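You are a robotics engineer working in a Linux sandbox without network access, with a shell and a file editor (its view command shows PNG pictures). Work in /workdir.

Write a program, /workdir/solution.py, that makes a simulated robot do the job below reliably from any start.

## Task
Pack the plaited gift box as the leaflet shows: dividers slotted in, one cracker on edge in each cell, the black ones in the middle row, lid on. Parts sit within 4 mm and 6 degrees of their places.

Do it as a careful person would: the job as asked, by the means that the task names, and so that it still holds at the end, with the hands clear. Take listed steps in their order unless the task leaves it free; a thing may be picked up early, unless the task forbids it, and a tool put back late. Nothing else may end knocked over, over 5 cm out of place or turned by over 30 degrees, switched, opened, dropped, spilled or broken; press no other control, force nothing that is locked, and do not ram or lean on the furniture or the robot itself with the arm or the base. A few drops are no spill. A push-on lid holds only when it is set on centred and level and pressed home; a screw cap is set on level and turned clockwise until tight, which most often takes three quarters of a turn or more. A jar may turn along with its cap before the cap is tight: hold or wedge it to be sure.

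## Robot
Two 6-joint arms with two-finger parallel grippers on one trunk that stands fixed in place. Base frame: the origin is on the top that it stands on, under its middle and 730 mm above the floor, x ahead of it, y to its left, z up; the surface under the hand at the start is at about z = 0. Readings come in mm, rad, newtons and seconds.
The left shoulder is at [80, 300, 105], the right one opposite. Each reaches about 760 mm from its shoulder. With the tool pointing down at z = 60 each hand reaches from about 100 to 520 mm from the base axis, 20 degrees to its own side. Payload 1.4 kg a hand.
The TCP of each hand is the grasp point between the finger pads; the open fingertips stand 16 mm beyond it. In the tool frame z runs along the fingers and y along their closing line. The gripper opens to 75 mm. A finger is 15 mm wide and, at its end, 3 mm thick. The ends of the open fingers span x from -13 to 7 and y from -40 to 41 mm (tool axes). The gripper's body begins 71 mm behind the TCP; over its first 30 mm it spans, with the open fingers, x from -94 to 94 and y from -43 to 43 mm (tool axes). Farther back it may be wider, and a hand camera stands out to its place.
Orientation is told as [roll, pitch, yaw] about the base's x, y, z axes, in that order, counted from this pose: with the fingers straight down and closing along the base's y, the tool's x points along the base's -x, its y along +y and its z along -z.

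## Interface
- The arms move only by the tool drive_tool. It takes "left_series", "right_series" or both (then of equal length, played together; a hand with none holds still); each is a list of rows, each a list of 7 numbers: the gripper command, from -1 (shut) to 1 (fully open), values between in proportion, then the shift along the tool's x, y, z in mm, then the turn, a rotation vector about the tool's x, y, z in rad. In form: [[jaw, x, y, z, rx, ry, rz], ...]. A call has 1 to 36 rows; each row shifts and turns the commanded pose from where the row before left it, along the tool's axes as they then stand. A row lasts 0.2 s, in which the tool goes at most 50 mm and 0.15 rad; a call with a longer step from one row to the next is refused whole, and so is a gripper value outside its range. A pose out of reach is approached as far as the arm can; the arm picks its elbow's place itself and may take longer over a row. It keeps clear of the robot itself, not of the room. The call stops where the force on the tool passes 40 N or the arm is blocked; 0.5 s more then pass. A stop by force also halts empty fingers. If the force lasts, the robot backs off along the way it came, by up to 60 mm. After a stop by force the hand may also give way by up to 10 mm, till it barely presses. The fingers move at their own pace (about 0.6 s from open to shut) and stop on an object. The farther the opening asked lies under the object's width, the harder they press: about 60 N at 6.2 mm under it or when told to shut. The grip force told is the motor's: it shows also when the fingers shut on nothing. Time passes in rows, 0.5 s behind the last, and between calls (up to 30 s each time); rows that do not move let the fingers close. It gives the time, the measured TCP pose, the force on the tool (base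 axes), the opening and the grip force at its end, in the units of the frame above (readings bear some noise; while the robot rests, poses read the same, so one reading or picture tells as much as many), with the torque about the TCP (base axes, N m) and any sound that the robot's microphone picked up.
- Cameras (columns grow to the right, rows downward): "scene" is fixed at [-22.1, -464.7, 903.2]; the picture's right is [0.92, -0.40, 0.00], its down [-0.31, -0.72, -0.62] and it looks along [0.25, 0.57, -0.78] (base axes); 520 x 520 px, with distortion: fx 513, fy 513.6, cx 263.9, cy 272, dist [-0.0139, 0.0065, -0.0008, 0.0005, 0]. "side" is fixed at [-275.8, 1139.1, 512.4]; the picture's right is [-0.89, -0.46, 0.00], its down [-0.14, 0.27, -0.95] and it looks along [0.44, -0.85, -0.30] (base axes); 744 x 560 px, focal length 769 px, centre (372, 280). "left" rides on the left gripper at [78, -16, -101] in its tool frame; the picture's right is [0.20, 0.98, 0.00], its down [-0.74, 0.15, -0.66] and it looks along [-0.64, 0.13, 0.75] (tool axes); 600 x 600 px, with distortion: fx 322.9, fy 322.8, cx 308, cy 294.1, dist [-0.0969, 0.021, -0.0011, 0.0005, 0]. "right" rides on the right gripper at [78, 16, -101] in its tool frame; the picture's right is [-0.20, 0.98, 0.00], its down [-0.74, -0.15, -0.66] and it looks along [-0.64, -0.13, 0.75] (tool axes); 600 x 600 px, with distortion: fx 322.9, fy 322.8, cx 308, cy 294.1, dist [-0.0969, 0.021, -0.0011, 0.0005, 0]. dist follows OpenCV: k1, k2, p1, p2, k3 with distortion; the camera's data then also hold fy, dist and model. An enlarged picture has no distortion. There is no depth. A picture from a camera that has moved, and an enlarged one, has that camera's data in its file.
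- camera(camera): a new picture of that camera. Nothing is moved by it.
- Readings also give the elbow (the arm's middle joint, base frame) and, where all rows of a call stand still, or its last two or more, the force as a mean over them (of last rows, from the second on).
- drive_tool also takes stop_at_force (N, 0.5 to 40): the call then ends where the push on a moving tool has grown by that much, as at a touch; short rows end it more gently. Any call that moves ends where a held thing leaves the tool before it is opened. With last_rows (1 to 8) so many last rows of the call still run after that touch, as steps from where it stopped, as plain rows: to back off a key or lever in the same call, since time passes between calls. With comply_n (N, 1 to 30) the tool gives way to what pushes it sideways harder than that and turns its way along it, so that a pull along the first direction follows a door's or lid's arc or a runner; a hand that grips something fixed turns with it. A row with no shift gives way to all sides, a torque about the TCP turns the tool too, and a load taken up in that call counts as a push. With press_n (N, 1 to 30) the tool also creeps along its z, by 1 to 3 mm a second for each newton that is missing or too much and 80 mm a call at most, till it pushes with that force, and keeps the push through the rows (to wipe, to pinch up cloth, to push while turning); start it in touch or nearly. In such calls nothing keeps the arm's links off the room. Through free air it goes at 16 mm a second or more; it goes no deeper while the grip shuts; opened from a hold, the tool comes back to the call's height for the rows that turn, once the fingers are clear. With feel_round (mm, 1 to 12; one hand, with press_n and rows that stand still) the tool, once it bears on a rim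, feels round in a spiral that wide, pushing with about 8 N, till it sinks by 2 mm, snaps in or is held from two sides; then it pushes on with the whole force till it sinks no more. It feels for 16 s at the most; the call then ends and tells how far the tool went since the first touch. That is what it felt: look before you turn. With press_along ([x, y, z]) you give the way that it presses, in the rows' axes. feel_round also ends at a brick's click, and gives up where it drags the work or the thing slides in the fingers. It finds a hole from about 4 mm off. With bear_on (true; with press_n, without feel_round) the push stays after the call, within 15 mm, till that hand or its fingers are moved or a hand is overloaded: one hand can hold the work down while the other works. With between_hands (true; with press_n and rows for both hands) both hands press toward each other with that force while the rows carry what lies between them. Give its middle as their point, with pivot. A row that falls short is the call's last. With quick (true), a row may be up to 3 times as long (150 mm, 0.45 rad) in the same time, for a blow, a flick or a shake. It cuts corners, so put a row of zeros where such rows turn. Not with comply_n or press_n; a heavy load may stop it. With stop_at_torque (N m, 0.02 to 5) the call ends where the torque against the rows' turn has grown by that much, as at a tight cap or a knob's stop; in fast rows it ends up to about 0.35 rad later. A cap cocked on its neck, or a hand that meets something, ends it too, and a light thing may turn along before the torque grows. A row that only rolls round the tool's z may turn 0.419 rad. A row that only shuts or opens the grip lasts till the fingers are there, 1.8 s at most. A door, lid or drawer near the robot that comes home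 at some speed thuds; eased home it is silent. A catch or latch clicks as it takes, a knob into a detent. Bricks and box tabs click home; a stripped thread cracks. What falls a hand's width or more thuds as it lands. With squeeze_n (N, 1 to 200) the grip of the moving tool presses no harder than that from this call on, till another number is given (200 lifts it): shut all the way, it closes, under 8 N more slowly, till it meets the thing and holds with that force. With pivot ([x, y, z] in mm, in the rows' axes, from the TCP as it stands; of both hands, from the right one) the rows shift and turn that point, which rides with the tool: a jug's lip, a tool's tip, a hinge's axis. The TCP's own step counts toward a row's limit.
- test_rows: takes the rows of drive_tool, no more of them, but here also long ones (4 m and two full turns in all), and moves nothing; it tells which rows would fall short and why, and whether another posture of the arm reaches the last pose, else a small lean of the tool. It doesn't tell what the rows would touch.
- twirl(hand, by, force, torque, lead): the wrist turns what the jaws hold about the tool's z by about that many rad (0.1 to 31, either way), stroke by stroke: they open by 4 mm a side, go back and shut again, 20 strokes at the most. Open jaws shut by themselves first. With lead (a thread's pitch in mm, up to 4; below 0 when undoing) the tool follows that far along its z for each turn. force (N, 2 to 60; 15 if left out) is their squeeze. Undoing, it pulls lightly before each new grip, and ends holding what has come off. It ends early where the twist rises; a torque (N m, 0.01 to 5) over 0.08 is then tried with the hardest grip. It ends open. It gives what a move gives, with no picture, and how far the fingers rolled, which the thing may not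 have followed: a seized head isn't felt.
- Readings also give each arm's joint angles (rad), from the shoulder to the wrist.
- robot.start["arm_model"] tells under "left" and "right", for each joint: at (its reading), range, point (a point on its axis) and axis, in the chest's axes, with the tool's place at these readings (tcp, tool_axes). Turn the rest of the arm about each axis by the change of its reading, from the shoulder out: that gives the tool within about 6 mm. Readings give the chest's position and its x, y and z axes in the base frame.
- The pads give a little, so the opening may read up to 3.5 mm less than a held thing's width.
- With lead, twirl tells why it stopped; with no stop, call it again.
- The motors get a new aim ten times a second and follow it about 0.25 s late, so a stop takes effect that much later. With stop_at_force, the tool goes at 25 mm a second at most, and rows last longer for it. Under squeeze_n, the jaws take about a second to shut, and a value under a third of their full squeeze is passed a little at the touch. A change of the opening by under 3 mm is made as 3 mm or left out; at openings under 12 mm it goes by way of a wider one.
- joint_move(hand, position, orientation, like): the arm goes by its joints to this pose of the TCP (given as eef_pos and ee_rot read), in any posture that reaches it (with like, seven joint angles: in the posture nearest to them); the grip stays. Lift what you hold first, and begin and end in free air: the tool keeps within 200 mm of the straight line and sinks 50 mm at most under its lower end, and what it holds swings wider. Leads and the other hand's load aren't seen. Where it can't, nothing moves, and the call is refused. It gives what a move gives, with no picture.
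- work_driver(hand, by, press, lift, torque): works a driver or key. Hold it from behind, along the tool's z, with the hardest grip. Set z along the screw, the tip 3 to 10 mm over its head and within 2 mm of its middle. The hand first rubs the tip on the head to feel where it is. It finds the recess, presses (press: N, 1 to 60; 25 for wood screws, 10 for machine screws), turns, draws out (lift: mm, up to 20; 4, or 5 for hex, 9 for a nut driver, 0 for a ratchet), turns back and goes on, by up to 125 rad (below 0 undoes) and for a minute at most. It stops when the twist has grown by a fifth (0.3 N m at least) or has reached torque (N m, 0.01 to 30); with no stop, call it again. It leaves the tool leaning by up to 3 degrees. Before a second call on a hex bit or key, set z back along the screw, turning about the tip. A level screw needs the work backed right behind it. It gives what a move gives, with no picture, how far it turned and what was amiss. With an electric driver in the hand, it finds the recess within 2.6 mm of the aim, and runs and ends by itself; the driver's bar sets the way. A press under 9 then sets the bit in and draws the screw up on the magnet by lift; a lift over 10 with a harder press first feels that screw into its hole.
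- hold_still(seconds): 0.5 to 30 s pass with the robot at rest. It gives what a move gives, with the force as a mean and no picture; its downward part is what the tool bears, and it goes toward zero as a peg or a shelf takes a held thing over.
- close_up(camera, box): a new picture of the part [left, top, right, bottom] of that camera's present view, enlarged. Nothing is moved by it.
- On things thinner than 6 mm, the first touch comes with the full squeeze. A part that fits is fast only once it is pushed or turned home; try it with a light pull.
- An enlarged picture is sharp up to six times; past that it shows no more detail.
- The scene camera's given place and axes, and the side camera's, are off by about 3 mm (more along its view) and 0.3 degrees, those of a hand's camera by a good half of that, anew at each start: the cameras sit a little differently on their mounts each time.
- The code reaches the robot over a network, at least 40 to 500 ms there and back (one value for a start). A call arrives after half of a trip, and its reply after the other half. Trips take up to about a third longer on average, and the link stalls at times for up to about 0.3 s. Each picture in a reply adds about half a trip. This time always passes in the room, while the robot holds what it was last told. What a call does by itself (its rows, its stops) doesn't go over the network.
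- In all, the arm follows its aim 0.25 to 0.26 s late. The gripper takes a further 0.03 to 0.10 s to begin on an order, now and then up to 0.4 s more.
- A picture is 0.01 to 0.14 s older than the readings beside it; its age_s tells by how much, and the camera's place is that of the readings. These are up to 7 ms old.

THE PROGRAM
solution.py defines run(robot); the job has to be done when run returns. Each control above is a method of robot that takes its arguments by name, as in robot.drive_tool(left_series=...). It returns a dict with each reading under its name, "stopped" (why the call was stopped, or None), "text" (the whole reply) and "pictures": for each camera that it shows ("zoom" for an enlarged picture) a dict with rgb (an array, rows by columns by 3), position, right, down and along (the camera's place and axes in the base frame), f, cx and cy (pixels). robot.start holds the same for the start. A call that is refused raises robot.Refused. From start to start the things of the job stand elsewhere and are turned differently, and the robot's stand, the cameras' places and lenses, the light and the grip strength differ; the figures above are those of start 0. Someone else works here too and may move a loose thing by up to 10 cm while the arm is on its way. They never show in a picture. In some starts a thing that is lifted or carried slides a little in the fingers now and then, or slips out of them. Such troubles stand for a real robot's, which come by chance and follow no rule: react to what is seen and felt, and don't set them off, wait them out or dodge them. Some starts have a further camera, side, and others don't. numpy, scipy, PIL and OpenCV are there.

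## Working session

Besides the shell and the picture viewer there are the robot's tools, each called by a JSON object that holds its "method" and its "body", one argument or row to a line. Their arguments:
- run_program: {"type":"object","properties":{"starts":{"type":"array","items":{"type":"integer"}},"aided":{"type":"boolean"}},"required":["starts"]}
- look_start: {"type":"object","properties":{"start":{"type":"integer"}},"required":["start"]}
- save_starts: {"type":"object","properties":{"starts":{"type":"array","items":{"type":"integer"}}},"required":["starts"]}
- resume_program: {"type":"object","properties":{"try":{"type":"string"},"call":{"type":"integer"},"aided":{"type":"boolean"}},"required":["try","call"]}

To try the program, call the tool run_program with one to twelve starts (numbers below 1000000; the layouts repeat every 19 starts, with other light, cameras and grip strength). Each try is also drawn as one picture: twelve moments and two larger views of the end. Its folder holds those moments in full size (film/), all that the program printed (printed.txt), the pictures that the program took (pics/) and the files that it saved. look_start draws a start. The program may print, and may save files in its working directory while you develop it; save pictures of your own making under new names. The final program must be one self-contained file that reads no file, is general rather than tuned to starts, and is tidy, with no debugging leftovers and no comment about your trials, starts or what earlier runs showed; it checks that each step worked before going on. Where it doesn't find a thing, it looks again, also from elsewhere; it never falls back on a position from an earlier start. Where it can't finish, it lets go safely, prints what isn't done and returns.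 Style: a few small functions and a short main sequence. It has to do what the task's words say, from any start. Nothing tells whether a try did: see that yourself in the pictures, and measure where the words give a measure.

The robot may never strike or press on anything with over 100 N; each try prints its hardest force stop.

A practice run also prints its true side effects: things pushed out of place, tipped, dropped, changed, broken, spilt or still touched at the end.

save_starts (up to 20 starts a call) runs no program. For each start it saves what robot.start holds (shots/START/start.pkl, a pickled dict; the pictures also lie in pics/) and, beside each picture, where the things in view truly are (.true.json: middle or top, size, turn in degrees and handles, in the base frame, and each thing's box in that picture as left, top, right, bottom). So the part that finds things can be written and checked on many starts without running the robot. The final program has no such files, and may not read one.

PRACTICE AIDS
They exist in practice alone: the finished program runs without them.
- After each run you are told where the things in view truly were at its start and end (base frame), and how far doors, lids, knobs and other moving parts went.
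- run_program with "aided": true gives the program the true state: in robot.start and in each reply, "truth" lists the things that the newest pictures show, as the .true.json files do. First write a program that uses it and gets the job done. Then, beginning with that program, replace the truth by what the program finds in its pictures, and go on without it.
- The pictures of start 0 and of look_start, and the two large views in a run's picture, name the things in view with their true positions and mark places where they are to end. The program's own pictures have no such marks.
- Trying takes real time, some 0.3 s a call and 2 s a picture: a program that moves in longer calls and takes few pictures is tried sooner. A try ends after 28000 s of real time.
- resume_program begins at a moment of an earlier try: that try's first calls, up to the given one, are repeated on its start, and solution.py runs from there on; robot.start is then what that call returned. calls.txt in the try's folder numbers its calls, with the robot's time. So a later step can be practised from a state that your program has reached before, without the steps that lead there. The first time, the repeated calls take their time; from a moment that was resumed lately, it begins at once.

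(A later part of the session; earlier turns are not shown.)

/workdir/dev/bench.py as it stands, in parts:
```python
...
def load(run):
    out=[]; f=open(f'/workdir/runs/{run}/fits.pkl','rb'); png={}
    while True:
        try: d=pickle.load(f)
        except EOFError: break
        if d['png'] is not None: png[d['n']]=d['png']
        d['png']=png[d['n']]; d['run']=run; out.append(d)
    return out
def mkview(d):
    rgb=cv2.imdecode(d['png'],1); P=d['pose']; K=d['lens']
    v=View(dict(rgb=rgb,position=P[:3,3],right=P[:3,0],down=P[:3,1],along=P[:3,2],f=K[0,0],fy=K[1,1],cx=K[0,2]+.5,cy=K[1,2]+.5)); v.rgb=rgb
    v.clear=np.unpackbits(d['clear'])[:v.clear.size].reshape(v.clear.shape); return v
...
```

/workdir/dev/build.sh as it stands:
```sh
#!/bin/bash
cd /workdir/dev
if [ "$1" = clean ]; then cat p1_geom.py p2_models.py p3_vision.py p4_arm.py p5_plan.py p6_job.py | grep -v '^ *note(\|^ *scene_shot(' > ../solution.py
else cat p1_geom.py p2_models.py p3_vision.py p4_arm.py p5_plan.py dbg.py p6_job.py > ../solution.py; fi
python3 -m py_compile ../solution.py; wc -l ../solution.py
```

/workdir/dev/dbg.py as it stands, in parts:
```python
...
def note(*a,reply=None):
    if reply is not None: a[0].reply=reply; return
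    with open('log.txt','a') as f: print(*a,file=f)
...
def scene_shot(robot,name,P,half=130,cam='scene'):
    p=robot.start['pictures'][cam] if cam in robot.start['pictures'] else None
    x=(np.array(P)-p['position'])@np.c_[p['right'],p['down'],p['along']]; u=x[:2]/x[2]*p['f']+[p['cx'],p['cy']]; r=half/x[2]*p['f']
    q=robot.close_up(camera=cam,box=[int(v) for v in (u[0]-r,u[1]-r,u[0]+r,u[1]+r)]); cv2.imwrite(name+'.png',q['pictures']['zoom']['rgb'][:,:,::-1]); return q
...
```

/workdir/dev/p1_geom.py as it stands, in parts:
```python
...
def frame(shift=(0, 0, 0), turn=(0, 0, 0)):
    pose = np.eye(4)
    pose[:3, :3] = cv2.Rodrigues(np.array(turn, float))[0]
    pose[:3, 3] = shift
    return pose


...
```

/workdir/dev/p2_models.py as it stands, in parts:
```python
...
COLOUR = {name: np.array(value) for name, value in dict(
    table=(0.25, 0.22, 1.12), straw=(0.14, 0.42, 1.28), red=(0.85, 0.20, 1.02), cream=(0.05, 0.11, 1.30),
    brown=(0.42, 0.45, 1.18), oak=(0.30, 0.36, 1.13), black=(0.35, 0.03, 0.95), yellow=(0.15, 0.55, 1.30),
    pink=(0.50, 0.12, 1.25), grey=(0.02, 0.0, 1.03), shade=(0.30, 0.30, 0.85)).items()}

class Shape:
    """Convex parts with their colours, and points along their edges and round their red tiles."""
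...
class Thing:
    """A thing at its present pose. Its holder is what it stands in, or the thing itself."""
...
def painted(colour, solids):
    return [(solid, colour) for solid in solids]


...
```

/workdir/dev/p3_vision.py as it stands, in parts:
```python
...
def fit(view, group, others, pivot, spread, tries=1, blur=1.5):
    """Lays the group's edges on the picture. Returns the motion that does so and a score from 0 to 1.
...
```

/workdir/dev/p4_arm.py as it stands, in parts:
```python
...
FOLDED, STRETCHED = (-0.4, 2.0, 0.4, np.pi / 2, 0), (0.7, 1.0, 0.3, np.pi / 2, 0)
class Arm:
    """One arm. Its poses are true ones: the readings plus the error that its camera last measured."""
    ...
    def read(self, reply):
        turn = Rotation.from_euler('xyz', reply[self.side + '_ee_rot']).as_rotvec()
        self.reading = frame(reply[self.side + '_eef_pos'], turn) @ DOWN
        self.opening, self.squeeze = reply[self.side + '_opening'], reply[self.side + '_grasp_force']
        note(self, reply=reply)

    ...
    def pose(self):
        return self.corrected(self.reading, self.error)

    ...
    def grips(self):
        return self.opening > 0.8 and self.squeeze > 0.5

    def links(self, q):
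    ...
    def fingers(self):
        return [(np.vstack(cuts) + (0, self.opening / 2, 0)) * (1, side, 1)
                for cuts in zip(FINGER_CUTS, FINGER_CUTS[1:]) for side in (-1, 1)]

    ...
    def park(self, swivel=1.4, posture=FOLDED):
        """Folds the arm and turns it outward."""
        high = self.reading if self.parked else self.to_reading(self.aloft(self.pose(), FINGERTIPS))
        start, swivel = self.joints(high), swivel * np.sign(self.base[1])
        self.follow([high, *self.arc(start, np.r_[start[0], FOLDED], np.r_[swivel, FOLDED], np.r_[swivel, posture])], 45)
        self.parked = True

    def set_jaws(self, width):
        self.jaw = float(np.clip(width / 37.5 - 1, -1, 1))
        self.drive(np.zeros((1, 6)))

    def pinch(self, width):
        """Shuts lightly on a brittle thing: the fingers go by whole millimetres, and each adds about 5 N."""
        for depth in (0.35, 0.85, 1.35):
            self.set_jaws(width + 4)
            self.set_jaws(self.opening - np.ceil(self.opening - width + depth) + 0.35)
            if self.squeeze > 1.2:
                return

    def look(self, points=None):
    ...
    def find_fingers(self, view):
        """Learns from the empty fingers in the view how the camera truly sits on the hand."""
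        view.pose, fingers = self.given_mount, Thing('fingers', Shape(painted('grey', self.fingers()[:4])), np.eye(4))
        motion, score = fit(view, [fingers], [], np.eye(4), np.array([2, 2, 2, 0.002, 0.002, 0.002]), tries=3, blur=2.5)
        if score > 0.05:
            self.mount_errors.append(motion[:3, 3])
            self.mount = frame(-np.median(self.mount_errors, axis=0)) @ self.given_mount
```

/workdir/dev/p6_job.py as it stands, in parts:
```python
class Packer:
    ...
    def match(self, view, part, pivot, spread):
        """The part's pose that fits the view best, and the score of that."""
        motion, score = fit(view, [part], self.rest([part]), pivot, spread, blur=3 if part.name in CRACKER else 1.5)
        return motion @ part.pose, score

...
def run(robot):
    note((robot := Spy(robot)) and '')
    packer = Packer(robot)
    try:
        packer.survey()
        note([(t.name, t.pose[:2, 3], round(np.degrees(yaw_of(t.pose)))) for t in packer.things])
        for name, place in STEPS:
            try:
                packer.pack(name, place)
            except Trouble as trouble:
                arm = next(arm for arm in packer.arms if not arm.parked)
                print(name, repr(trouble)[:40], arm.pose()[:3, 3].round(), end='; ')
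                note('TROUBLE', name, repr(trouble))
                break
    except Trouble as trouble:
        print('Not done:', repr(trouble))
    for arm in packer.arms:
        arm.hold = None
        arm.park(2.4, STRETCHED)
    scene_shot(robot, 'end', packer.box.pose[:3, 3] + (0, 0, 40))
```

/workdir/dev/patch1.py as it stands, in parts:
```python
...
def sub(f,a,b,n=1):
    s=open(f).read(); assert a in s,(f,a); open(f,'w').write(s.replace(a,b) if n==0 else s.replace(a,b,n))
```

{"method": "resume_program", "body": {
  "try": "026_start8",
  "call": 508
}}

```text
start 8: the program ran to its end; ended at 757 s after 134 calls; force stops 0; side effects: gf pink1 is still touched; picture: runs/029_start8/film.png
truly, at the start (base frame, mm): plaited lid middle [446.0, -130.0, 36.0], turned -93.0 degrees; long cream divider middle [449.0, 124.0, 27.0], turned -101.0 degrees; long cream divider middle [486.0, 116.0, 27.0], turned -101.0 degrees; short brown divider middle [411.0, 131.0, 27.0], turned -101.0 degrees; black fried cracker middle [232.0, 200.0, 38.0], turned -122.0 degrees; yellow fried cracker middle [280.0, 170.0, 38.0], turned -122.0 degrees; pink fried cracker middle [327.0, 140.0, 38.0], turned -122.0 degrees; pink fried cracker middle [204.0, -206.0, 38.0], turned -106.0 degrees; black fried cracker middle [258.0, -221.0, 38.0], turned -106.0 degrees; yellow fried cracker middle [312.0, -237.0, 38.0], turned -106.0 degrees; orange crank wheel middle [308.0, 345.0, 23.0], turned -90.0 degrees; clear lid middle [445.0, 390.0, 13.0], turned -90.0 degrees; cooling stand middle [258.0, -221.0, 17.0], turned -106.0 degrees; white gear middle [320.0, 440.0, 6.0], turned -90.0 degrees; cooling stand middle [280.0, 170.0, 17.0], turned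 -122.0 degrees; slotted block middle [449.0, 124.0, 9.0], turned -101.0 degrees
truly, at the end (base frame, mm): plaited lid middle [446.0, -130.0, 36.0], turned -93.0 degrees; long cream divider middle [309.0, -30.0, 32.0], turned -90.0 degrees; long cream divider middle [274.0, -30.0, 32.0], turned -90.0 degrees; short brown divider middle [291.0, -31.0, 32.0], turned 0.0 degrees; black fried cracker middle [292.0, 11.0, 44.0], turned 90.0 degrees; yellow fried cracker middle [326.0, 9.0, 43.0], turned -90.0 degrees; pink fried cracker middle [255.0, 11.0, 43.0], turned 90.0 degrees; pink fried cracker middle [204.0, -207.0, 39.0], turned -106.0 degrees; black fried cracker middle [291.0, -72.0, 44.0], turned -90.0 degrees; yellow fried cracker middle [327.0, -71.0, 43.0], turned -90.0 degrees; cooling stand middle [257.0, -222.0, 17.0], turned -106.0 degrees; plaited gift box middle [291.0, -30.0, 32.0], turned -90.0 degrees; spinner base middle [295.0, 661.0, 77.0], turned -90.0 degrees; red rubber pad middle [245.0, 445.0, 5.0], turned -90.0 degrees; blue gear bridge middle [405.0, 661.0, 19.0], turned -90.0 degrees; white gear middle [320.0, 440.0, 6.0], turned -90.0 degrees
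B 24.8>22.8/5.3 24.8>22.8/6.7 24.8>22.8/5.9 24.8>22.8/5.8 24.8>22.8/6.1 24.8>23.0/7.2 25.1>23.0/5.2 25.1>23.0/4.8 24.8>22.8/5.0 24.8>23.0/6.4 24.8>23.0/5.9 25.1>22.8/4.4 24.8>22.8/5.9 24.8>23.2/7.7 25.3>23.0/4.5 25.1>23.0/5.0 24.8>22.8/5.1
A 26.9>22.8/5.3 26.9>22.8/6.1 26.9>23.0/5.9 26.9>22.8/5.6 26.9>22.8/5.8 26.9>23.2/8.0 27.4>23.2/5.8 27.4>23.0/3.3 26.9>22.8/5.3 26.9>23.0/7.6 27.1>23.2/6.7 27.1>23.0/4.0 26.9>23.0/5.7 26.9>23.2/6.9 27.1>23.0/4.8 27.1>23.0/4.0 26.9>23.0/5.7
```

```bash
cd /workdir; cat dev/rep.py; grep -v 'fing\|scan\|   fit' runs/026_start0/log.txt | awk '/== black/{c++} c>=1' | grep -v '^OPEN' | grep '==\|ERR\|AFTER\|GRIP\|AGAIN\|TROUBLE\|  T \|stopped\|thud' | cut -c1-170 | tail -62
```

```text
import re,sys,numpy as np
np.set_printoptions(precision=1,suppress=True,linewidth=200)
num=lambda s:[float(x) for x in s.split()]
for run in sys.argv[1:]:
    print(run); S=open(f'runs/{run}/log.txt').read().split('\n== ')[1:]
    for s in S:
        L=s.split('\n'); ol=[num(re.search(r'true-est \[(.*?)\]',l).group(1)) for l in L if l.startswith('OPEN') and 'true-est' in l][1:7]; E=[l for l in L if l.startswith('ERR')]; te=[num(re.search(r'true-est \[(.*?)\]',l).group(1)) for l in E[:6] if 'true-est' in l]
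        g=[l for l in L if l.startswith('GRIP')]; a=[l for l in L if l.startswith('AFTER')]
        T=[w for l in L if l.startswith('      T') for w in re.findall(r'(\w+\(.*?\)y\S+ t\d+)',l) if w.startswith(L[0].split()[0])]
        print(' ',L[0].split()[0][:5].ljust(5),L[0].split()[1][0],'n',len(E),'open',np.mean(ol,0) if ol else '',*(['te',np.mean(te,0)] if te and L[0][:4] in('long','shor') else []),'last',np.array(num(re.search(r'\[(.*?)\]',E[-1]).group(1)))[:3] if E else '',T[-1][len(L[0].split()[0]):] if T else '',[l[:150] for l in L if l.startswith('TROUBLE') or 'stopped' in l] or '')
== black right [-0.5  0.  -0.9] [150.6 237.8  38.5]
GRIP [-1.6  0.4 -1.1 -0.1 -0.1 -0.2] mount [0. 0. 0.] 0
ERR 72 [ 2.2  0.1 -0.6 -0.  -0.2  0. ] true-est [-2.9  3.   0.6] y0 t89
ERR 65 [ 0.2  1.   1.6 -0.3  0.2  0.1] true-est [-3.   3.1  0.4] y0 t89
ERR 59 [ 1.8  2.7 -1.6 -0.6  0.4  0.1] true-est [-2.5  2.4  0.6] y-1 t89
ERR 54 [ 0.1 -0.5  1.5 -0.3  0.4  0.4] true-est [-2.8  2.6  0.5] y0 t89
ERR 50 [ 0.9  0.2 -1.4 -0.1  0.1  0. ] true-est [-3.7  1.9  0.4] y-1 t90
ERR 46 [-0.2 -0.5  2.2  0.1  0.2  0.1] true-est [-3.5  2.6 -0.2] y-1 t90
ERR 42 [ 0.1  0.6  1.1  0.2 -0.3 -0.4] true-est [-2.9  2.5 -0.1] y-1 t90
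ERR 38 [-1.4  0.4 -1.1  0.2 -0.7 -0.3] true-est [-1.4  2.7 -4.9] y-1 t91
ERR 34 [-0.3 -2.6 -3.  -0.  -0.6  0.2] true-est [-1.5  2.7 -5. ] y0 t91
ERR 27 [-0.9 -0.1  2.5 -0.2  0.4  0.1] true-est [-1.8  2.2 -4.5] y0 t91
ERR 20 [ 0.  -0.1 -0.3  0.6  0.  -0.3] true-est [-1.8  3.2 -4.7] y0 t91
ERR 14 [ 0.1 -0.2  3.9  0.6  0.1 -0.2] true-est [-1.8  3.3 -4.9] y0 t91
      T long(18,-1,32)y90 t0 long(-17,-1,32)y89 t0 short(0,0,32)y179 t0
ERR 9 [ 0.1 -0.8  1.4  0.9  0.8 -0.1] true-est [-1.8  2.9 -4.5] y0 t91
      T black(4,41,44)y-90 t90 box(1,0,32)y-90 t0
ERR 4 [ 0.2 -0.3  0.9  0.2  0.3 -0.2] true-est [-1.   3.4 -3.9] y0 t90
ERR 0 [ 0.2 -0.4  4.8 -0.5  0.2  0.1] true-est [-0.9  3.5 -3.8] y0 t90
      T black(4,40,43)y-90 t90
AFTER 0.3 [ 1.2  2.7 -1.7  0.3  0.   0.1] true-est [-0.9  0.4  1.6] y0 t90
== black right [-0.2  0.  -1. ] [ 184.7 -131.5   38.5]
GRIP [-1.1  0.8  0.4  0.  -0.3  0.1] mount [-1.6 -2.7 -1.3] 3
ERR 72 [ 0.3  0.3 -2.2 -0.7 -0.6 -0.1] true-est [-1.5 -1.4  1.2] y-1 t89
ERR 65 [ 0.2  0.1 -0.4  0.3  0.1 -0. ] true-est [-1.5 -1.2  1.4] y-1 t90
ERR 59 [ 0.1  0.   2.6  0.3  0.  -0. ] true-est [-1.4 -1.1  1.4] y-1 t90
ERR 54 [ 0.  -0.2 -1.1  0.4 -0.1 -0.1] true-est [-1.3 -0.9  2.1] y-1 t90
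ERR 50 [-1.3 -0.5  0.4 -0.1  0.1  0. ] true-est [-1.9 -0.6  1.6] y0 t90
ERR 46 [ 0.9 -0.8 -2.8 -0.4 -0.3  0. ] true-est [-2.2 -0.3  0.8] y-1 t90
ERR 42 [-0.3  0.6  1.5  0.1  0.1  0. ] true-est [-2.  -0.8  1.5] y-1 t90
ERR 38 [ 0.6  0.1 -0.3 -0.  -0.1  0. ] true-est [-1.9 -1.2  1.3] y-1 t90
ERR 34 [-0.4  0.8  1.6  0.2  0.1  0. ] true-est [-1.8 -0.9  1.4] y-1 t90
ERR 27 [ 0.8 -0.  -1.6  0.1 -0.2 -0.1] true-est [-2.1 -1.1  0.6] y-1 t90
ERR 20 [ 0.5  0.3  1.1  0.2  0.  -0.1] true-est [-1.7 -0.4  0.9] y-1 t90
ERR 14 [-0.2 -0.7  0.6 -0.1  0.2  0.1] true-est [-2.1 -0.4  1.4] y0 t90
ERR 9 [-0.8 -0.3  3.6 -0.   0.4  0.1] true-est [-2.5 -0.8  1.4] y0 t90
ERR 4 [-0.4 -0.4 -0.8 -0.1  0.2 -0. ] true-est [-1.9 -0.7 -0.2] y0 t90
      T black(0,-37,44)y-90 t90
ERR 0 [-0.5 -0.3  0.1 -0.2  0.1  0. ] true-est [-2.8 -0.9  0.9] y0 t90
      T black(0,-38,43)y-90 t90
AFTER 0.21 [-1.9  0.5  1.5  0.3 -0.  -0. ] true-est [-0.4 -1.7 -1.5] y0 t90
== yellow left [ 0.1  0.  -1. ] [204.1 254.7  38.5]
GRIP [-0.2  0.4  0.2 -0.   0.   0.1] mount [-0.  2. -0.] 32
  l t351 n10 sum [-168.4   98.5  -34.9] at [325.7 118.1 160.3] F [-1.0, 1.5, -0.1] op 22.0 0.1 stopped in row 10 (left hand): the held thing left the tool; the commanded 
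TROUBLE yellow Slipped()
      T yellow(40,38,44)y-90 t91 black(0,-38,43)y-91 t90
```

```bash
cd /workdir; for s in 0 1 2 4 6 7 8 9; do grep 'fing' runs/026_start$s/log.txt | awk '{printf "%s ",$4}' | cut -c1-330; echo; done; grep -n 'fing' runs/026_start0/log.txt | sed -n '26,44p' | cut -c1-70; python3 dev/rep.py 026_start1 026_start2 026_start4 026_start6 026_start7 026_start9 | cut -c1-150
```

```text
0.06 0.08 0.08 0.07 0.07 0.07 0.07 0.08 0.20 0.14 0.18 0.18 0.17 0.18 0.16 0.17 0.12 0.05 0.03 0.06 0.09 0.10 0.11 0.11 0.11 0.16 0.05 0.01 0.01 0.01 0.01 0.01 0.02 0.05 0.03 0.01 0.02 0.02 0.05 0.09 0.11 0.15 0.21 0.21 0.20 0.23 0.26 0.21 0.19 

0.39 0.48 0.45 0.43 0.41 0.39 0.36 0.26 0.34 0.49 0.47 0.45 0.43 0.41 0.41 0.42 0.25 0.38 0.50 0.53 0.54 0.53 0.50 0.50 0.17 0.30 0.49 0.46 0.42 0.38 0.36 0.33 0.33 0.32 0.34 0.26 0.32 0.33 0.31 0.30 0.28 0.26 0.19 0.25 0.39 0.35 0.34 0.29 0.24 0.21 0.31 0.28 0.32 0.33 0.33 0.32 0.31 0.28 0.15 0.29 0.35 0.31 0.27 0.26 0.25 0.24 

0.34 0.38 0.36 0.35 0.33 0.33 0.28 0.30 0.34 0.37 0.37 0.37 0.36 0.34 0.32 0.33 0.26 0.37 0.57 0.55 0.55 0.50 0.49 0.46 0.20 0.30 0.51 0.47 0.41 0.38 0.33 0.33 0.27 0.29 0.43 0.43 0.42 0.39 0.38 0.35 0.24 0.17 0.19 0.18 0.19 0.18 0.17 0.16 0.21 0.29 0.43 0.40 0.37 0.33 0.33 0.31 0.21 0.30 0.33 0.33 0.33 0.30 0.29 0.28 0.24 0.30 

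0.29 0.45 0.45 0.43 0.40 0.38 0.37 0.25 0.28 0.43 0.40 0.39 0.35 0.35 0.35 0.21 0.38 0.59 0.60 0.57 0.57 0.55 0.54 0.22 0.12 0.14 0.13 0.13 0.13 0.19 0.18 0.18 0.13 0.20 0.20 0.19 0.19 0.19 0.18 0.14 0.30 0.45 0.43 0.38 0.35 0.32 0.30 0.19 0.30 0.44 0.40 0.36 0.32 0.29 0.27 0.39 0.28 0.48 0.43 0.39 0.34 0.32 0.29 0.18 0.26 0.29 

0.21 0.37 0.38 0.37 0.37 0.36 0.35 0.34 0.23 0.26 0.41 0.41 0.38 0.36 0.35 0.34 0.34 0.34 0.24 0.25 0.36 0.39 0.42 0.41 0.40 0.39 0.14 0.16 0.29 0.29 0.26 0.23 0.14 0.16 0.32 0.24 0.37 0.35 0.32 0.30 0.29 0.29 0.30 0.12 0.16 0.17 0.17 0.17 0.17 0.18 0.27 0.27 0.37 0.36 0.33 0.30 0.29 0.26 0.27 0.09 0.10 0.10 0.11 0.11 0.12 0.12 

0.26 0.27 0.25 0.25 0.25 0.23 0.23 0.23 0.25 0.26 0.37 0.34 0.34 0.33 0.32 0.31 0.26 0.31 0.39 0.39 0.38 0.34 0.36 0.32 0.21 0.24 0.29 0.29 0.27 0.25 0.24 0.25 0.31 0.22 0.26 0.27 0.28 0.29 0.28 0.27 0.18 0.07 0.07 0.08 0.08 0.12 0.13 0.12 0.15 0.30 0.35 0.37 0.36 0.35 0.33 0.31 0.15 0.09 0.09 0.09 0.08 0.09 0.10 0.10 0.13 0.22 

0.47 0.47 0.45 0.46 0.43 0.43 0.41 0.26 0.46 0.55 0.51 0.52 0.47 0.46 0.45 0.23 0.45 0.45 0.58 0.59 0.52 0.51 0.49 0.48 0.19 0.14 0.15 0.16 0.16 0.16 0.16 0.15 0.32 0.28 0.32 0.33 0.32 0.32 0.29 0.27 0.29 0.28 0.37 0.36 0.34 0.30 0.27 0.24 0.29 0.28 0.34 0.33 0.35 0.32 0.32 0.30 0.21 0.17 0.21 0.22 0.21 0.21 0.20 0.20 0.27 0.24 

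0.40 0.52 0.47 0.44 0.42 0.40 0.37 0.28 0.33 0.50 0.47 0.41 0.37 0.39 0.37 0.23 0.41 0.59 0.61 0.61 0.59 0.58 0.55 0.17 0.32 0.52 0.48 0.46 0.43 0.42 0.39 0.35 0.29 0.44 0.43 0.41 0.37 0.34 0.33 0.32 0.20 0.13 0.13 0.15 0.15 0.13 0.13 0.12 0.18 0.31 0.47 0.42 0.41 0.35 0.31 0.29 0.19 0.12 0.15 0.14 0.14 0.12 0.12 0.10 0.22 0.30 

364:   fing 075 sc 0.16 [-0.3  2.1 -0.2]
372:   fing 076 sc 0.05 [ 0.9 -2.1 -0.1]
375:   fing 077 sc 0.01 [ 0. -0.  0.]
378:   fing 078 sc 0.01 [ 0. -0.  0.]
381:   fing 079 sc 0.01 [ 0. -0.  0.]
384:   fing 080 sc 0.01 [ 0.  -0.1  0. ]
387:   fing 081 sc 0.01 [0. 0. 0.]
390:   fing 082 sc 0.02 [-0.3 -0.  -0.2]
464:   fing 099 sc 0.05 [-0.5 -3.7 -0.4]
471:   fing 100 sc 0.03 [0.3 0.2 0.3]
474:   fing 101 sc 0.01 [ 0.1 -0.1  0.1]
477:   fing 102 sc 0.02 [0.  0.1 0. ]
480:   fing 103 sc 0.02 [-0.3 -0.1 -0.1]
483:   fing 104 sc 0.05 [ 0.  -2.5 -0.2]
486:   fing 105 sc 0.09 [-1.7 -2.7 -1.6]
489:   fing 106 sc 0.11 [-1.6 -2.7 -1.3]
562:   fing 123 sc 0.15 [-2.9 -2.5 -1.5]
570:   fing 124 sc 0.21 [-0.1  1.6  0.7]
573:   fing 125 sc 0.21 [ 0.6  1.  -0. ]
026_start1
  long  l n 15 open [-0.6 -0.1 -0.5] te [ 0.7  0.2 -0.5] last [1.1 0.4 1.8] (18,-2,32)y-90 t0 
  long  l n 15 open [-0.7  0.3  0.5] te [0.5 0.6 0.7] last [ 2.  -0.4  1.2] (-18,-2,32)y-90 t0 
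  short l n 15 open [-1.5 -0.  -0.4] te [-0.6  0.1  0.4] last [ 1.3 -0.2  1.1] (1,-1,32)y0 t1 
  black l n 15 open [-0.6  0.5  0.2] last [-0.7  1.1  1.4] (2,40,43)y-90 t90 
  black r n 15 open [0.1 0.5 1.3] last [-0.5  0.5 -0.1] (0,-41,44)y-90 t90 
  yello l n 15 open [-0.9  0.1  0.7] last [-1.   0.6 -0.2] (37,41,43)y-90 t90 
  yello r n 15 open [-0.5 -0.5  0.7] last [0.2 0.9 2.4] (36,-41,44)y-90 t90 
  pink  l n 15 open [-1.6 -0.1  0.8] last [-0.3  0.   0.2] (-35,40,43)y-90 t90 
  pink  l n 15 open [-1.   0.6  2. ] last [-0.4  0.1 -0.8] (-36,40,44)y-90 t90 
  lid   l n 15 open [-0.5  0.1 -0.2] last [1.8 0.4 1.6] (0,-2,78)y-90 t0 
026_start2
  long  l n 36 open [ 2.5 -0.5  0.5] te [ 0.8 -0.  -0.6] last [-2.8  0.   0.8] (17,1,32)y-90 t0 
  long  l n 15 open [1.4 0.1 0.8] te [ 0.8  0.7 -0.4] last [-1.7  0.1  0.7] (-17,0,32)y-90 t0 
  short l n 15 open [ 1.6 -0.2 -0.5] te [ 0.5  0.2 -0.2] last [-1.6  0.5  1.6] (1,1,32)y0 t0 
  black l n 15 open [ 0.4 -0.8  1.4] last [0.5 0.7 3.1] (1,39,44)y-90 t90 
  black r n 15 open [-1.1  0.4  0.5] last [0.2 0.7 0.8] (0,-41,43)y91 t90 
  yello r n 15 open [-1.4 -1.5  0.6] last [ 0.4 -1.2 -0.4] (34,40,43)y-90 t90 
  yello r n 30 open [-0.1 -0.6  1.1] last [ 0.1 -0.2 -0.1] (36,-41,43)y90 t90 
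  pink  l n 15 open [1.2 1.4 0.8] last [-0.3  0.5  1.7] (-34,39,44)y-90 t90 
  pink  r n 15 open [-1.  -2.1  3.8] last [-0.2 -0.5  0.2] (-34,-42,43)y90 t90 
  lid   r n 15 open [ 0.1 -0.1 -1.1] last [-0.2  0.7  1.7] (2,0,78)y-90 t0 
026_start4
  long  l n 15 open [-0.4 -0.7 -1.1] te [ 0.7 -0.4 -1.1] last [0.7 0.1 2.4] (17,-1,32)y-90 t0 
  long  l n 15 open [-1.6 -0.5 -0.8] te [ 0.2 -0.2 -0.4] last [1.5 0.7 2.1] (-18,0,32)y-90 t0 
  short l n 15 open [-1.7 -0.4 -0.4] te [-0.4 -0.3  0.4] last [ 2.  -0.7  1.5] (0,-1,32)y0 t0 
  black r n 0 open  last   ["TROUBLE Trouble('the hand does not get there')"]
  black r n 15 open [-0.5  0.7  1.9] last [ 0.5 -0.8 -0.3] (-1,40,43)y-90 t90 
  black r n 15 open [-0.3  0.1  1.2] last [ 0.2  0.1 -0.7] (0,-41,43)y90 t90 
  yello l n 15 open [-2.2 -0.3  0.3] last [0.3 0.2 1.8] (35,40,44)y-90 t90 
  yello r n 15 open [ 0.5 -0.4  1.4] last [-0.1  0.6 -0.7] (35,-41,43)y90 t90 
  pink  l n 15 open [-2.3 -0.5  0.2] last [-0.4 -0.7  0.7] (-36,42,43)y-91 t90 
  pink  r n 15 open [-2.2  0.   0.8] last [-1.2 -0.   1.5] (-34,-37,44)y-90 t90 
  lid   r n 15 open [ 0.3  0.6 -1.2] last [-0.1  1.   2.4] (1,-1,78)y-90 t0 
026_start6
  long  r n 15 open [-0.4 -0.5 -0.6] te [-0.7 -0.1 -0.3] last [ 0.1 -0.3  1.1] (19,-1,32)y90 t0 
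  long  r n 15 open [-0.3 -0.8  0.5] te [-0.3 -0.7  0.3] last [-0.5  0.6  0.8] (-16,-1,32)y90 t0 
  short r n 15 open [-0.1 -0.1 -1.4] te [ 0.5  0.3 -1.3] last [ 0.8 -0.2  2.1] (0,1,32)y-180 t0 
  black r n 15 open [ 0.5 -1.   1.1] last [ 0.4  0.1 -0.5] (1,41,43)y90 t90 
  black r n 15 open [-0.8  1.1  1.2] last [-0.2  0.6  1.4] (2,-39,44)y-90 t90 
  yello r n 15 open [0.5 0.1 0.7] last [-0.1 -0.1  0.3] (36,40,43)y90 t90 
  yello r n 15 open [-2.6 -1.4 -0.1] last [0.1 0.2 1. ] (36,-39,43)y-89 t90 
  pink  r n 15 open [-0.8 -1.4  0. ] last [-0.  -0.7  0.7] (-33,39,43)y91 t90 
  pink  r n 15 open [-0.   1.7 -0.5] last [0.1 0.5 1.1] (-33,-40,43)y-89 t90 
  lid   r n 15 open [ 1.4  0.4 -1.9] last [0.4 0.6 2.8] (2,-2,78)y-90 t0 
026_start7
  long  l n 15 open [ 0.5 -0.7  0.2] te [1.  0.1 0.1] last [0.2 0.5 0.7] (19,0,32)y-90 t0 
  long  l n 24 open [ 0.  -1.2  0.4] te [ 0.8 -0.4  0.3] last [0.7 0.2 0.4] (-18,-1,32)y-90 t0 
  short l n 15 open [ 0.4 -0.2 -0.4] te [0.7 0.5 0.6] last [ 0.7 -1.   0.8] (2,-2,32)y0 t0 
  black l n 15 open [0.1 0.2 1.6] last [-0.2  0.9  1.9] (3,40,43)y-90 t90 
  black r n 15 open [1.  0.1 0.4] last [0.2 0.  1.3] (1,-39,43)y90 t90 
  yello r n 15 open [2.8 2.  0.6] last [ 0.3  0.8 -0.4] (37,38,43)y-90 t90 
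  yello r n 15 open [0.1 0.5 1.4] last [ 1.1 -0.1 -0.5] (37,38,44)y-90 t90 
  pink  r n 15 open [ 1.6  1.7 -0.2] last [-0.8 -0.8  0.7] (-36,39,43)y-90 t90 
  pink  r n 15 open [ 1.2  0.  -0.2] last [-1.   0.2  0.9] (-35,-41,43)y91 t90 
  lid   r n 0 open  last  (145,-289,36)y-88 t0 ['TROUBLE lost lid']
  lid   r n 15 open [-0.9 -0.3 -0.4] last [-0.3  0.1  1.9] (1,-1,78)y90 t0 
026_start9
  long  l n 24 open [ 1.5 -0.1 -0.1] te [ 1.   0.2 -0.5] last [-1.3  0.5  2.1] (19,-1,32)y-90 t0 
  long  l n 15 open [ 0.8 -0.5  0.5] te [ 0.5 -0.2 -0.2] last [-0.3  0.3  0.7] (-16,-2,32)y-90 t0 
  short l n 15 open [ 1.3 -0.2 -0.6] te [ 0.3  0.  -0.5] last [-0.5 -0.3  1.5] (2,-1,32)y0 t0 
  black l n 15 open [ 0.1 -0.2  1.1] last [-0.   0.3  1.5] (1,39,44)y-90 t90 
  black r n 15 open [-0.8  0.6  1.7] last [ 0.5  0.8 -0.3] (-1,-43,44)y90 t90 
  yello r n 15 open [-1.2  0.3  1. ] last [1.3 0.2 0.1] (36,39,43)y-90 t90 
  yello r n 15 open [-0.6 -0.2  0.6] last [0.3 0.3 1.7] (36,-41,43)y90 t90 
  pink  r n 15 open [-0.8  1.1  2.4] last [ 0.5 -0.1 -0.2] (-34,38,44)y-90 t90 
  pink  r n 15 open [-1.1 -0.7  2.9] last [0.1 0.  0.7] (-35,-42,43)y90 t90 
  lid   r n 15 open [ 0.7  0.4 -1.1] last [0.1 0.4 2.5] (2,-2,78)y-90 t0 
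```

```bash
cd /workdir; cat dev/mont.py; python3 dev/mont.py runs/026_start0 3 400 v076.jpg v079.jpg v082.jpg v099.jpg v106.jpg v123.jpg; ls pics
```

```text
import sys,cv2,numpy as np
d=sys.argv[1]; cols=int(sys.argv[2]); sz=int(sys.argv[3]); names=sys.argv[4:]
ims=[]
for n in names:
    im=cv2.imread(f'{d}/{n}' + ('' if n.endswith(('.png','.jpg')) else '.png'))
    if im is None: im=np.zeros((sz,sz,3),np.uint8)
    s=sz/max(im.shape[:2]); im=cv2.resize(im,None,fx=s,fy=s,interpolation=cv2.INTER_AREA); o=np.zeros((sz,sz,3),np.uint8); o[:im.shape[0],:im.shape[1]]=im[:sz,:sz]
    cv2.putText(o,n.split('/')[-1],(4,16),0,.5,(0,255,0),1); ims.append(o)
while len(ims)%cols: ims.append(np.zeros_like(ims[0]))
cv2.imwrite('/workdir/pics/a.png',np.vstack([np.hstack(ims[i:i+cols]) for i in range(0,len(ims),cols)]))
a.png
b.png
m0.png
m1.png
m2.png
m3.png
```

View /workdir/pics/a.png

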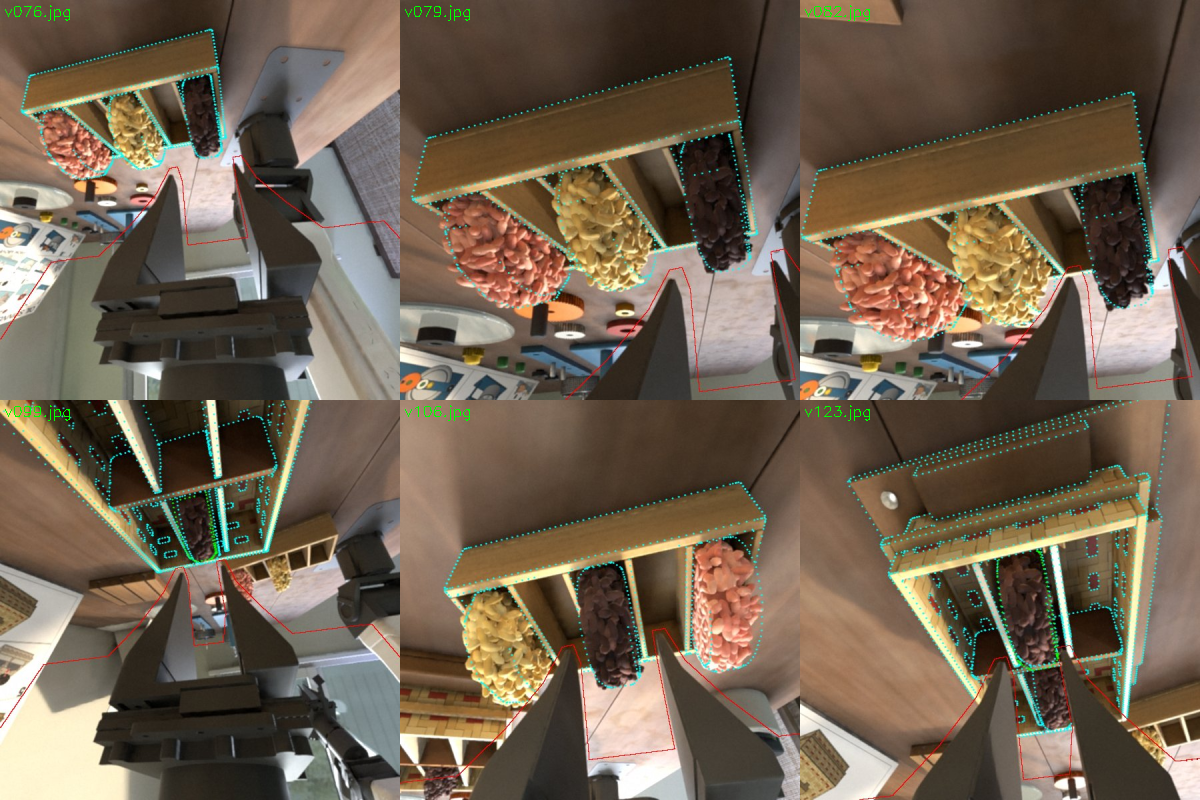

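```bash
cd /workdir; cat dev/bench.py | head -40; ls runs/026_start0/pics | head -4; ls runs/026_start0/pics | wc -l; ls runs/026_start0/pics | tail -3; cat runs/026_start0/pics/$(ls runs/026_start0/pics | grep json | tail -2 | head -1) | head -c 700; ls shots | head -30 | tr '\n' ' '; df -h /workdir | tail -1
```

```text
import pickle,sys,time,os
def lib(*files):
    g={}
    exec(''.join(open('/workdir/dev/'+f).read() for f in files),g); return g
G=lib('p1_geom.py','p2_models.py','p3_vision.py','p4_arm.py','p5_plan.py'); globals().update({k:v for k,v in G.items() if not k.startswith('__')})
np.set_printoptions(precision=2,suppress=True,linewidth=180)
def shape(n): return CRACKER[n[1:]] if n[0]=='C' and n[1:] in CRACKER else G[n]
def load(run):
    out=[]; f=open(f'/workdir/runs/{run}/fits.pkl','rb'); png={}
    while True:
        try: d=pickle.load(f)
        except EOFError: break
        if d['png'] is not None: png[d['n']]=d['png']
        d['png']=png[d['n']]; d['run']=run; out.append(d)
    return out
def mkview(d):
    rgb=cv2.imdecode(d['png'],1); P=d['pose']; K=d['lens']
    v=View(dict(rgb=rgb,position=P[:3,3],right=P[:3,0],down=P[:3,1],along=P[:3,2],f=K[0,0],fy=K[1,1],cx=K[0,2]+.5,cy=K[1,2]+.5)); v.rgb=rgb
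    v.clear=np.unpackbits(d['clear'])[:v.clear.size].reshape(v.clear.shape); return v
def things(L,M=np.eye(4)): return [Thing(n,shape(s),M@p) for n,s,p in L]
def draw(v,group,others=(),im=None,col=(255,255,0)):
    im=v.rgb[:,:,::-1].copy() if im is None else im
    for u in visible_edges(v,group,others)[1]: cv2.circle(im,(int(u[0]*16),int(u[1]*16)),12,col,-1,cv2.LINE_AA,4)
    return im
def save(*ims,cols=None,name='a'):
    H=max(i.shape[0] for i in ims); W=max(i.shape[1] for i in ims); cols=cols or len(ims)
    ims=[np.pad(i,((0,H-i.shape[0]),(0,W-i.shape[1]),(0,0))) for i in ims]
    while len(ims)%cols: ims.append(ims[0]*0)
    cv2.imwrite(f'/workdir/pics/{name}.png',np.vstack([np.hstack(ims[i:i+cols]) for i in range(0,len(ims),cols)]))
def perr(a,b):
    D=inv(b)@a; return np.r_[D[:3,3],np.degrees(turn_of(D))]
000_left.json
000_left.png
000_right.json
000_right.png
276
325_zoom.png
334_zoom.json
334_zoom.png
{"position": [165.0, 341.7, 157.9], "right": [0.8799, 0.469, -0.076], "down": [0.3682, -0.5718, 0.7331], "along": [0.3004, -0.673, -0.6758], "f": 441.1, "cx": 292.6, "cy": 441.4, "age_s": 0.1}0 1 10 11 12 13 14 15 16 17 18 2 3 4 5 6 7 8 9 /dev/vda        252G  9.4G   72G  12% /
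```

```bash
cd /workdir/dev; cat > t_fing.py <<'E'
from bench import *
import re
class R: pass
rob=R(); rob.start=pickle.load(open('/workdir/shots/0/start.pkl','rb'))
arms={s[0]:Arm(rob,s) for s in ('left','right')}
for run in ['026_start0','026_start6','026_start7']:
    D={d['n']:d for d in load(run)}; last=None; items=[]
    for l in open(f'/workdir/runs/{run}/log.txt'):
        m=re.match(r'  ([lr]) t\d+ .* op ([\d.]+) ',l)
        if m: last=(m.group(1),float(m.group(2)))
        m=re.match(r'   fing (\d+)',l)
        if m and int(m.group(1)) in D: items.append((int(m.group(1)),*last))
    items=items[:-4:2]
    for col in [(0.02,0,1.03),(0.15,0.12,0.85),(0.2,0.17,0.9),(0.25,0.22,0.9)]:
        COLOUR['grey']=np.array(col); res={'l':[],'r':[]}
        for n,s,op in items:
            v=mkview(D[n]); v.clear[:]=1; a=arms[s]; a.opening=op; v.pose=a.given_mount
            f=Thing('fingers',Shape(painted('grey',a.fingers()[:4])),np.eye(4))
            M,sc=fit(v,[f],[],np.eye(4),np.array([2,2,2,.002,.002,.002]),tries=3,blur=2.5); res[s].append([sc,*M[:3,3]])
        print(run,col,*[f'{s} n{len(r)} sc {np.percentile(np.array(r)[:,0],[0,50])} med {np.median(r,0)[1:]} sd {np.std(r,0)[1:]}' for s,r in res.items() if r])
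E
python3 t_fing.py
```

```text
Traceback (most recent call last):
  File "/workdir/dev/t_fing.py", line 5, in <module>
    arms={s[0]:Arm(rob,s) for s in ('left','right')}
               ~~~^^^^^^^
  File "<string>", line 406, in __init__
  File "<string>", line 414, in read
NameError: name 'note' is not defined. Did you mean: 'None'?
```

```bash
cd /workdir/dev; sed -i "s/^    g={}$/    g={'note':lambda *a,**k:None}/" bench.py; python3 t_fing.py
```

```text
026_start0 (0.02, 0, 1.03) l n15 sc [0.03 0.11] med [0.07 1.93 0.  ] sd [0.37 0.48 0.28] r n8 sc [0.01 0.03] med [ 0.01 -0.04 -0.04] sd [0.64 1.2  0.45]
026_start0 (0.15, 0.12, 0.85) l n15 sc [0.06 0.14] med [ 0.04  2.12 -0.02] sd [0.47 0.48 0.44] r n8 sc [0.14 0.22] med [-2.39 -2.79 -1.56] sd [0.16 0.11 0.27]
026_start0 (0.2, 0.17, 0.9) l n15 sc [0.09 0.22] med [-0.55  1.99  0.31] sd [0.99 0.46 1.24] r n8 sc [0.19 0.3 ] med [-2.55 -2.87 -1.52] sd [0.16 0.09 0.34]
026_start0 (0.25, 0.22, 0.9) l n15 sc [0.09 0.32] med [-0.85  2.07  1.4 ] sd [1.15 0.47 1.2 ] r n8 sc [0.23 0.38] med [-2.66 -2.9  -1.42] sd [0.08 0.05 0.28]
026_start6 (0.02, 0, 1.03) l n1 sc [0.14 0.14] med [ 1.65 -1.63  0.61] sd [0. 0. 0.] r n48 sc [0.02 0.24] med [-1.65 -2.21 -0.74] sd [0.82 0.86 0.61]
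026_start6 (0.15, 0.12, 0.85) l n1 sc [0.16 0.16] med [ 1.3  -1.7   0.55] sd [0. 0. 0.] r n48 sc [0.01 0.19] med [-1.7  -2.08 -0.56] sd [0.81 0.82 0.39]
026_start6 (0.2, 0.17, 0.9) l n1 sc [0.21 0.21] med [ 1.44 -1.77  0.44] sd [0. 0. 0.] r n48 sc [0.   0.22] med [-1.74 -2.14 -0.54] sd [0.9  0.84 0.41]
026_start6 (0.25, 0.22, 0.9) l n1 sc [0.24 0.24] med [ 1.49 -1.79  0.36] sd [0. 0. 0.] r n48 sc [0.02 0.22] med [-1.59 -2.   -0.42] sd [1.07 1.02 0.54]
026_start7 (0.02, 0, 1.03) l n18 sc [0.21 0.29] med [0.02 0.55 0.6 ] sd [0.65 0.33 0.32] r n30 sc [0.03 0.13] med [-0.1  -0.87  0.09] sd [0.5  0.76 0.64]
026_start7 (0.15, 0.12, 0.85) l n18 sc [0.09 0.13] med [0.17 0.14 0.25] sd [0.58 0.5  0.68] r n30 sc [0.01 0.12] med [-0.18 -1.36  0.18] sd [0.67 0.88 0.52]
026_start7 (0.2, 0.17, 0.9) l n18 sc [0.08 0.14] med [0.08 0.36 0.15] sd [0.7  0.61 0.93] r n30 sc [0.01 0.14] med [-0.36 -1.48  0.31] sd [0.65 0.89 0.6 ]
026_start7 (0.25, 0.22, 0.9) l n18 sc [0.08 0.13] med [ 0.65 -0.22  0.43] sd [0.82 0.63 0.89] r n30 sc [0.03 0.14] med [-0.38 -1.51  0.36] sd [0.51 0.88 0.52]
```

```bash
cd /workdir/dev; cat > /tmp/e.py <<'E'
s=open('t_fing.py').read()
s=s[:s.index("    for col in")]+'''    res={'l':[],'r':[]}
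    for n,s,op in items:
        v=mkview(D[n]); v.clear[:]=1; a=arms[s]; a.opening=op; v.pose=a.given_mount; o=[]
        for col in [(0.02,0,1.03),(0.25,0.22,0.9)]:
            COLOUR['grey']=np.array(col)
            f=Thing('fingers',Shape(painted('grey',a.fingers()[:4])),np.eye(4))
            M,sc=fit(v,[f],[],np.eye(4),np.array([2,2,2,.002,.002,.002]),tries=3,blur=2.5); o.append([sc,*M[:3,3]])
        res[s].append(max(o))
    for s,r in res.items():
        if r:
            r=np.array(r); top=r[r[:,0]>=0.7*r[:,0].max()]
            print(run,s,len(r),len(top),'sc',np.percentile(r[:,0],[0,50,100]),'med',np.median(top,0)[1:],'sd',np.std(top,0)[1:],'first',np.median(r[:4][r[:4,0]>=.7*r[:4,0].max()],0))
'''
open('t_fing.py','w').write(s.replace("'026_start7']","'026_start7','026_start2','026_start9']"))
E
python3 /tmp/e.py; python3 t_fing.py
```

```text
026_start0 l 15 9 sc [0.12 0.32 0.45] med [-1.    2.07  1.33] sd [0.37 0.11 0.78] first [ 0.39 -1.67  2.15  2.96]
026_start0 r 8 6 sc [0.23 0.38 0.43] med [-2.66 -2.91 -1.42] sd [0.06 0.03 0.21] first [ 0.42 -2.64 -2.93 -1.45]
026_start6 l 1 1 sc [0.24 0.24 0.24] med [ 1.49 -1.79  0.36] sd [0. 0. 0.] first [ 0.24  1.49 -1.79  0.36]
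026_start6 r 48 18 sc [0.02 0.32 0.49] med [-2.24 -2.26 -0.18] sd [0.44 0.13 0.5 ] first [ 0.36 -2.41 -2.27  0.08]
026_start7 l 18 6 sc [0.24 0.3  0.51] med [-0.77  0.65  0.56] sd [0.97 0.31 0.94] first [ 0.27 -0.36  0.59  0.43]
026_start7 r 30 9 sc [0.03 0.21 0.35] med [-0.29 -1.42  0.67] sd [0.38 0.27 0.46] first [ 0.27 -0.2  -1.28  0.67]
026_start2 l 22 7 sc [0.25 0.34 0.57] med [ 1.88 -0.78  0.32] sd [0.67 0.17 0.99] first [ 0.34  1.72 -0.79  0.72]
026_start2 r 26 17 sc [0.04 0.32 0.42] med [-3.11  0.12  1.74] sd [0.56 0.33 0.61] first [ 0.42 -3.07  0.06  1.9 ]
026_start9 l 17 8 sc [0.33 0.42 0.61] med [-0.82  1.39  1.65] sd [0.23 0.09 0.21] first [ 0.41 -0.82  1.38  1.29]
026_start9 r 31 14 sc [0.05 0.31 0.47] med [-1.79 -1.08 -1.26] sd [0.24 0.12 0.46] first [ 0.37 -2.13 -1.19 -0.69]
```

```bash
cd /workdir/dev; cat patch1.py; cat > /tmp/p.py <<'E'
from patch1 import sub
sub('p2_models.py',"grey=(0.02, 0.0, 1.03), shade","grey=(0.02, 0.0, 1.03), dark=(0.25, 0.22, 0.9), shade")
sub('p4_arm.py','''        view.pose, fingers = self.given_mount, Thing('fingers', Shape(painted('grey', self.fingers()[:4])), np.eye(4))
        motion, score = fit(view, [fingers], [], np.eye(4), np.array([2, 2, 2, 0.002, 0.002, 0.002]), tries=3, blur=2.5)
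        if score > 0.05:
            self.mount_errors.append(motion[:3, 3])
            self.mount = frame(-np.median(self.mount_errors, axis=0)) @ self.given_mount
''','''        view.pose = self.given_mount
        for colour in ('grey', 'dark'):
            fingers = Thing('fingers', Shape(painted(colour, self.fingers()[:4])), np.eye(4))
            motion, score = fit(view, [fingers], [], np.eye(4), np.array([2, 2, 2, 0.002, 0.002, 0.002]), tries=3, blur=2.5)
            self.mount_errors.append((score, *motion[:3, 3]))
        errors = np.array(self.mount_errors)
        self.mount = frame(-np.median(errors[errors[:, 0] >= 0.7 * errors[:, 0].max(), 1:], axis=0)) @ self.given_mount
''')
sub('p4_arm.py','''        """Shuts lightly on a brittle thing: the fingers go by whole millimetres, and each adds about 5 N."""
        for depth in (0.35, 0.85, 1.35):
            self.set_jaws(width + 4)
            self.set_jaws(self.opening - np.ceil(self.opening - width + depth) + 0.35)
            if self.squeeze > 1.2:
                return
''','''        """Shuts lightly on a brittle thing: in the fingers' shortest strokes, and each time a little deeper."""
        for depth in (-0.15, 0.85, 1.5):
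            for spare in (6, 3, 0):
                self.set_jaws(width - depth + spare)
            if self.squeeze > 2.5:
                return
''')
sub('p4_arm.py','''        return self.opening > 0.8 and self.squeeze > 0.5
''','''        """Whether something is between the fingers; a slack grip is read a second time."""
        if self.opening > 0.8 and self.squeeze < 0.8:
            self.read(self.robot.hold_still(seconds=1.5))
            note('SLACK', self.opening, self.squeeze)
        return self.opening > 0.8 and self.squeeze > 0.8
''')
sub('p6_job.py','''                note('TROUBLE', name, repr(trouble))
                break
''','''                note('TROUBLE', name, repr(trouble))
                if not isinstance(trouble, Slipped):
                    break
                after_slip(packer, arm, name)
                break
''')
s=open('dbg.py').read()
s+='''
def after_slip(packer,arm,name):
    arm.set_jaws(75); P=arm.pose()[:3,3]; packer.robot.hold_still(seconds=2); arm.park(2.4,STRETCHED)
    scene_shot(packer.robot,'slip',P*(1,1,0),200); T=packer.robot.camera(camera='scene')['truth']
    print([(t['centre'],t['yaw'],t['tilt']) for t in T if t['name'].startswith(name) or t['name']=='plaited '+name])
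'''
open('dbg.py','w').write(s)
E
PYTHONPATH=. python3 /tmp/p.py; ./build.sh
```

```text
import re
def sub(f,a,b,n=1):
    s=open(f).read(); assert a in s,(f,a); open(f,'w').write(s.replace(a,b) if n==0 else s.replace(a,b,n))
950 ../solution.py
```

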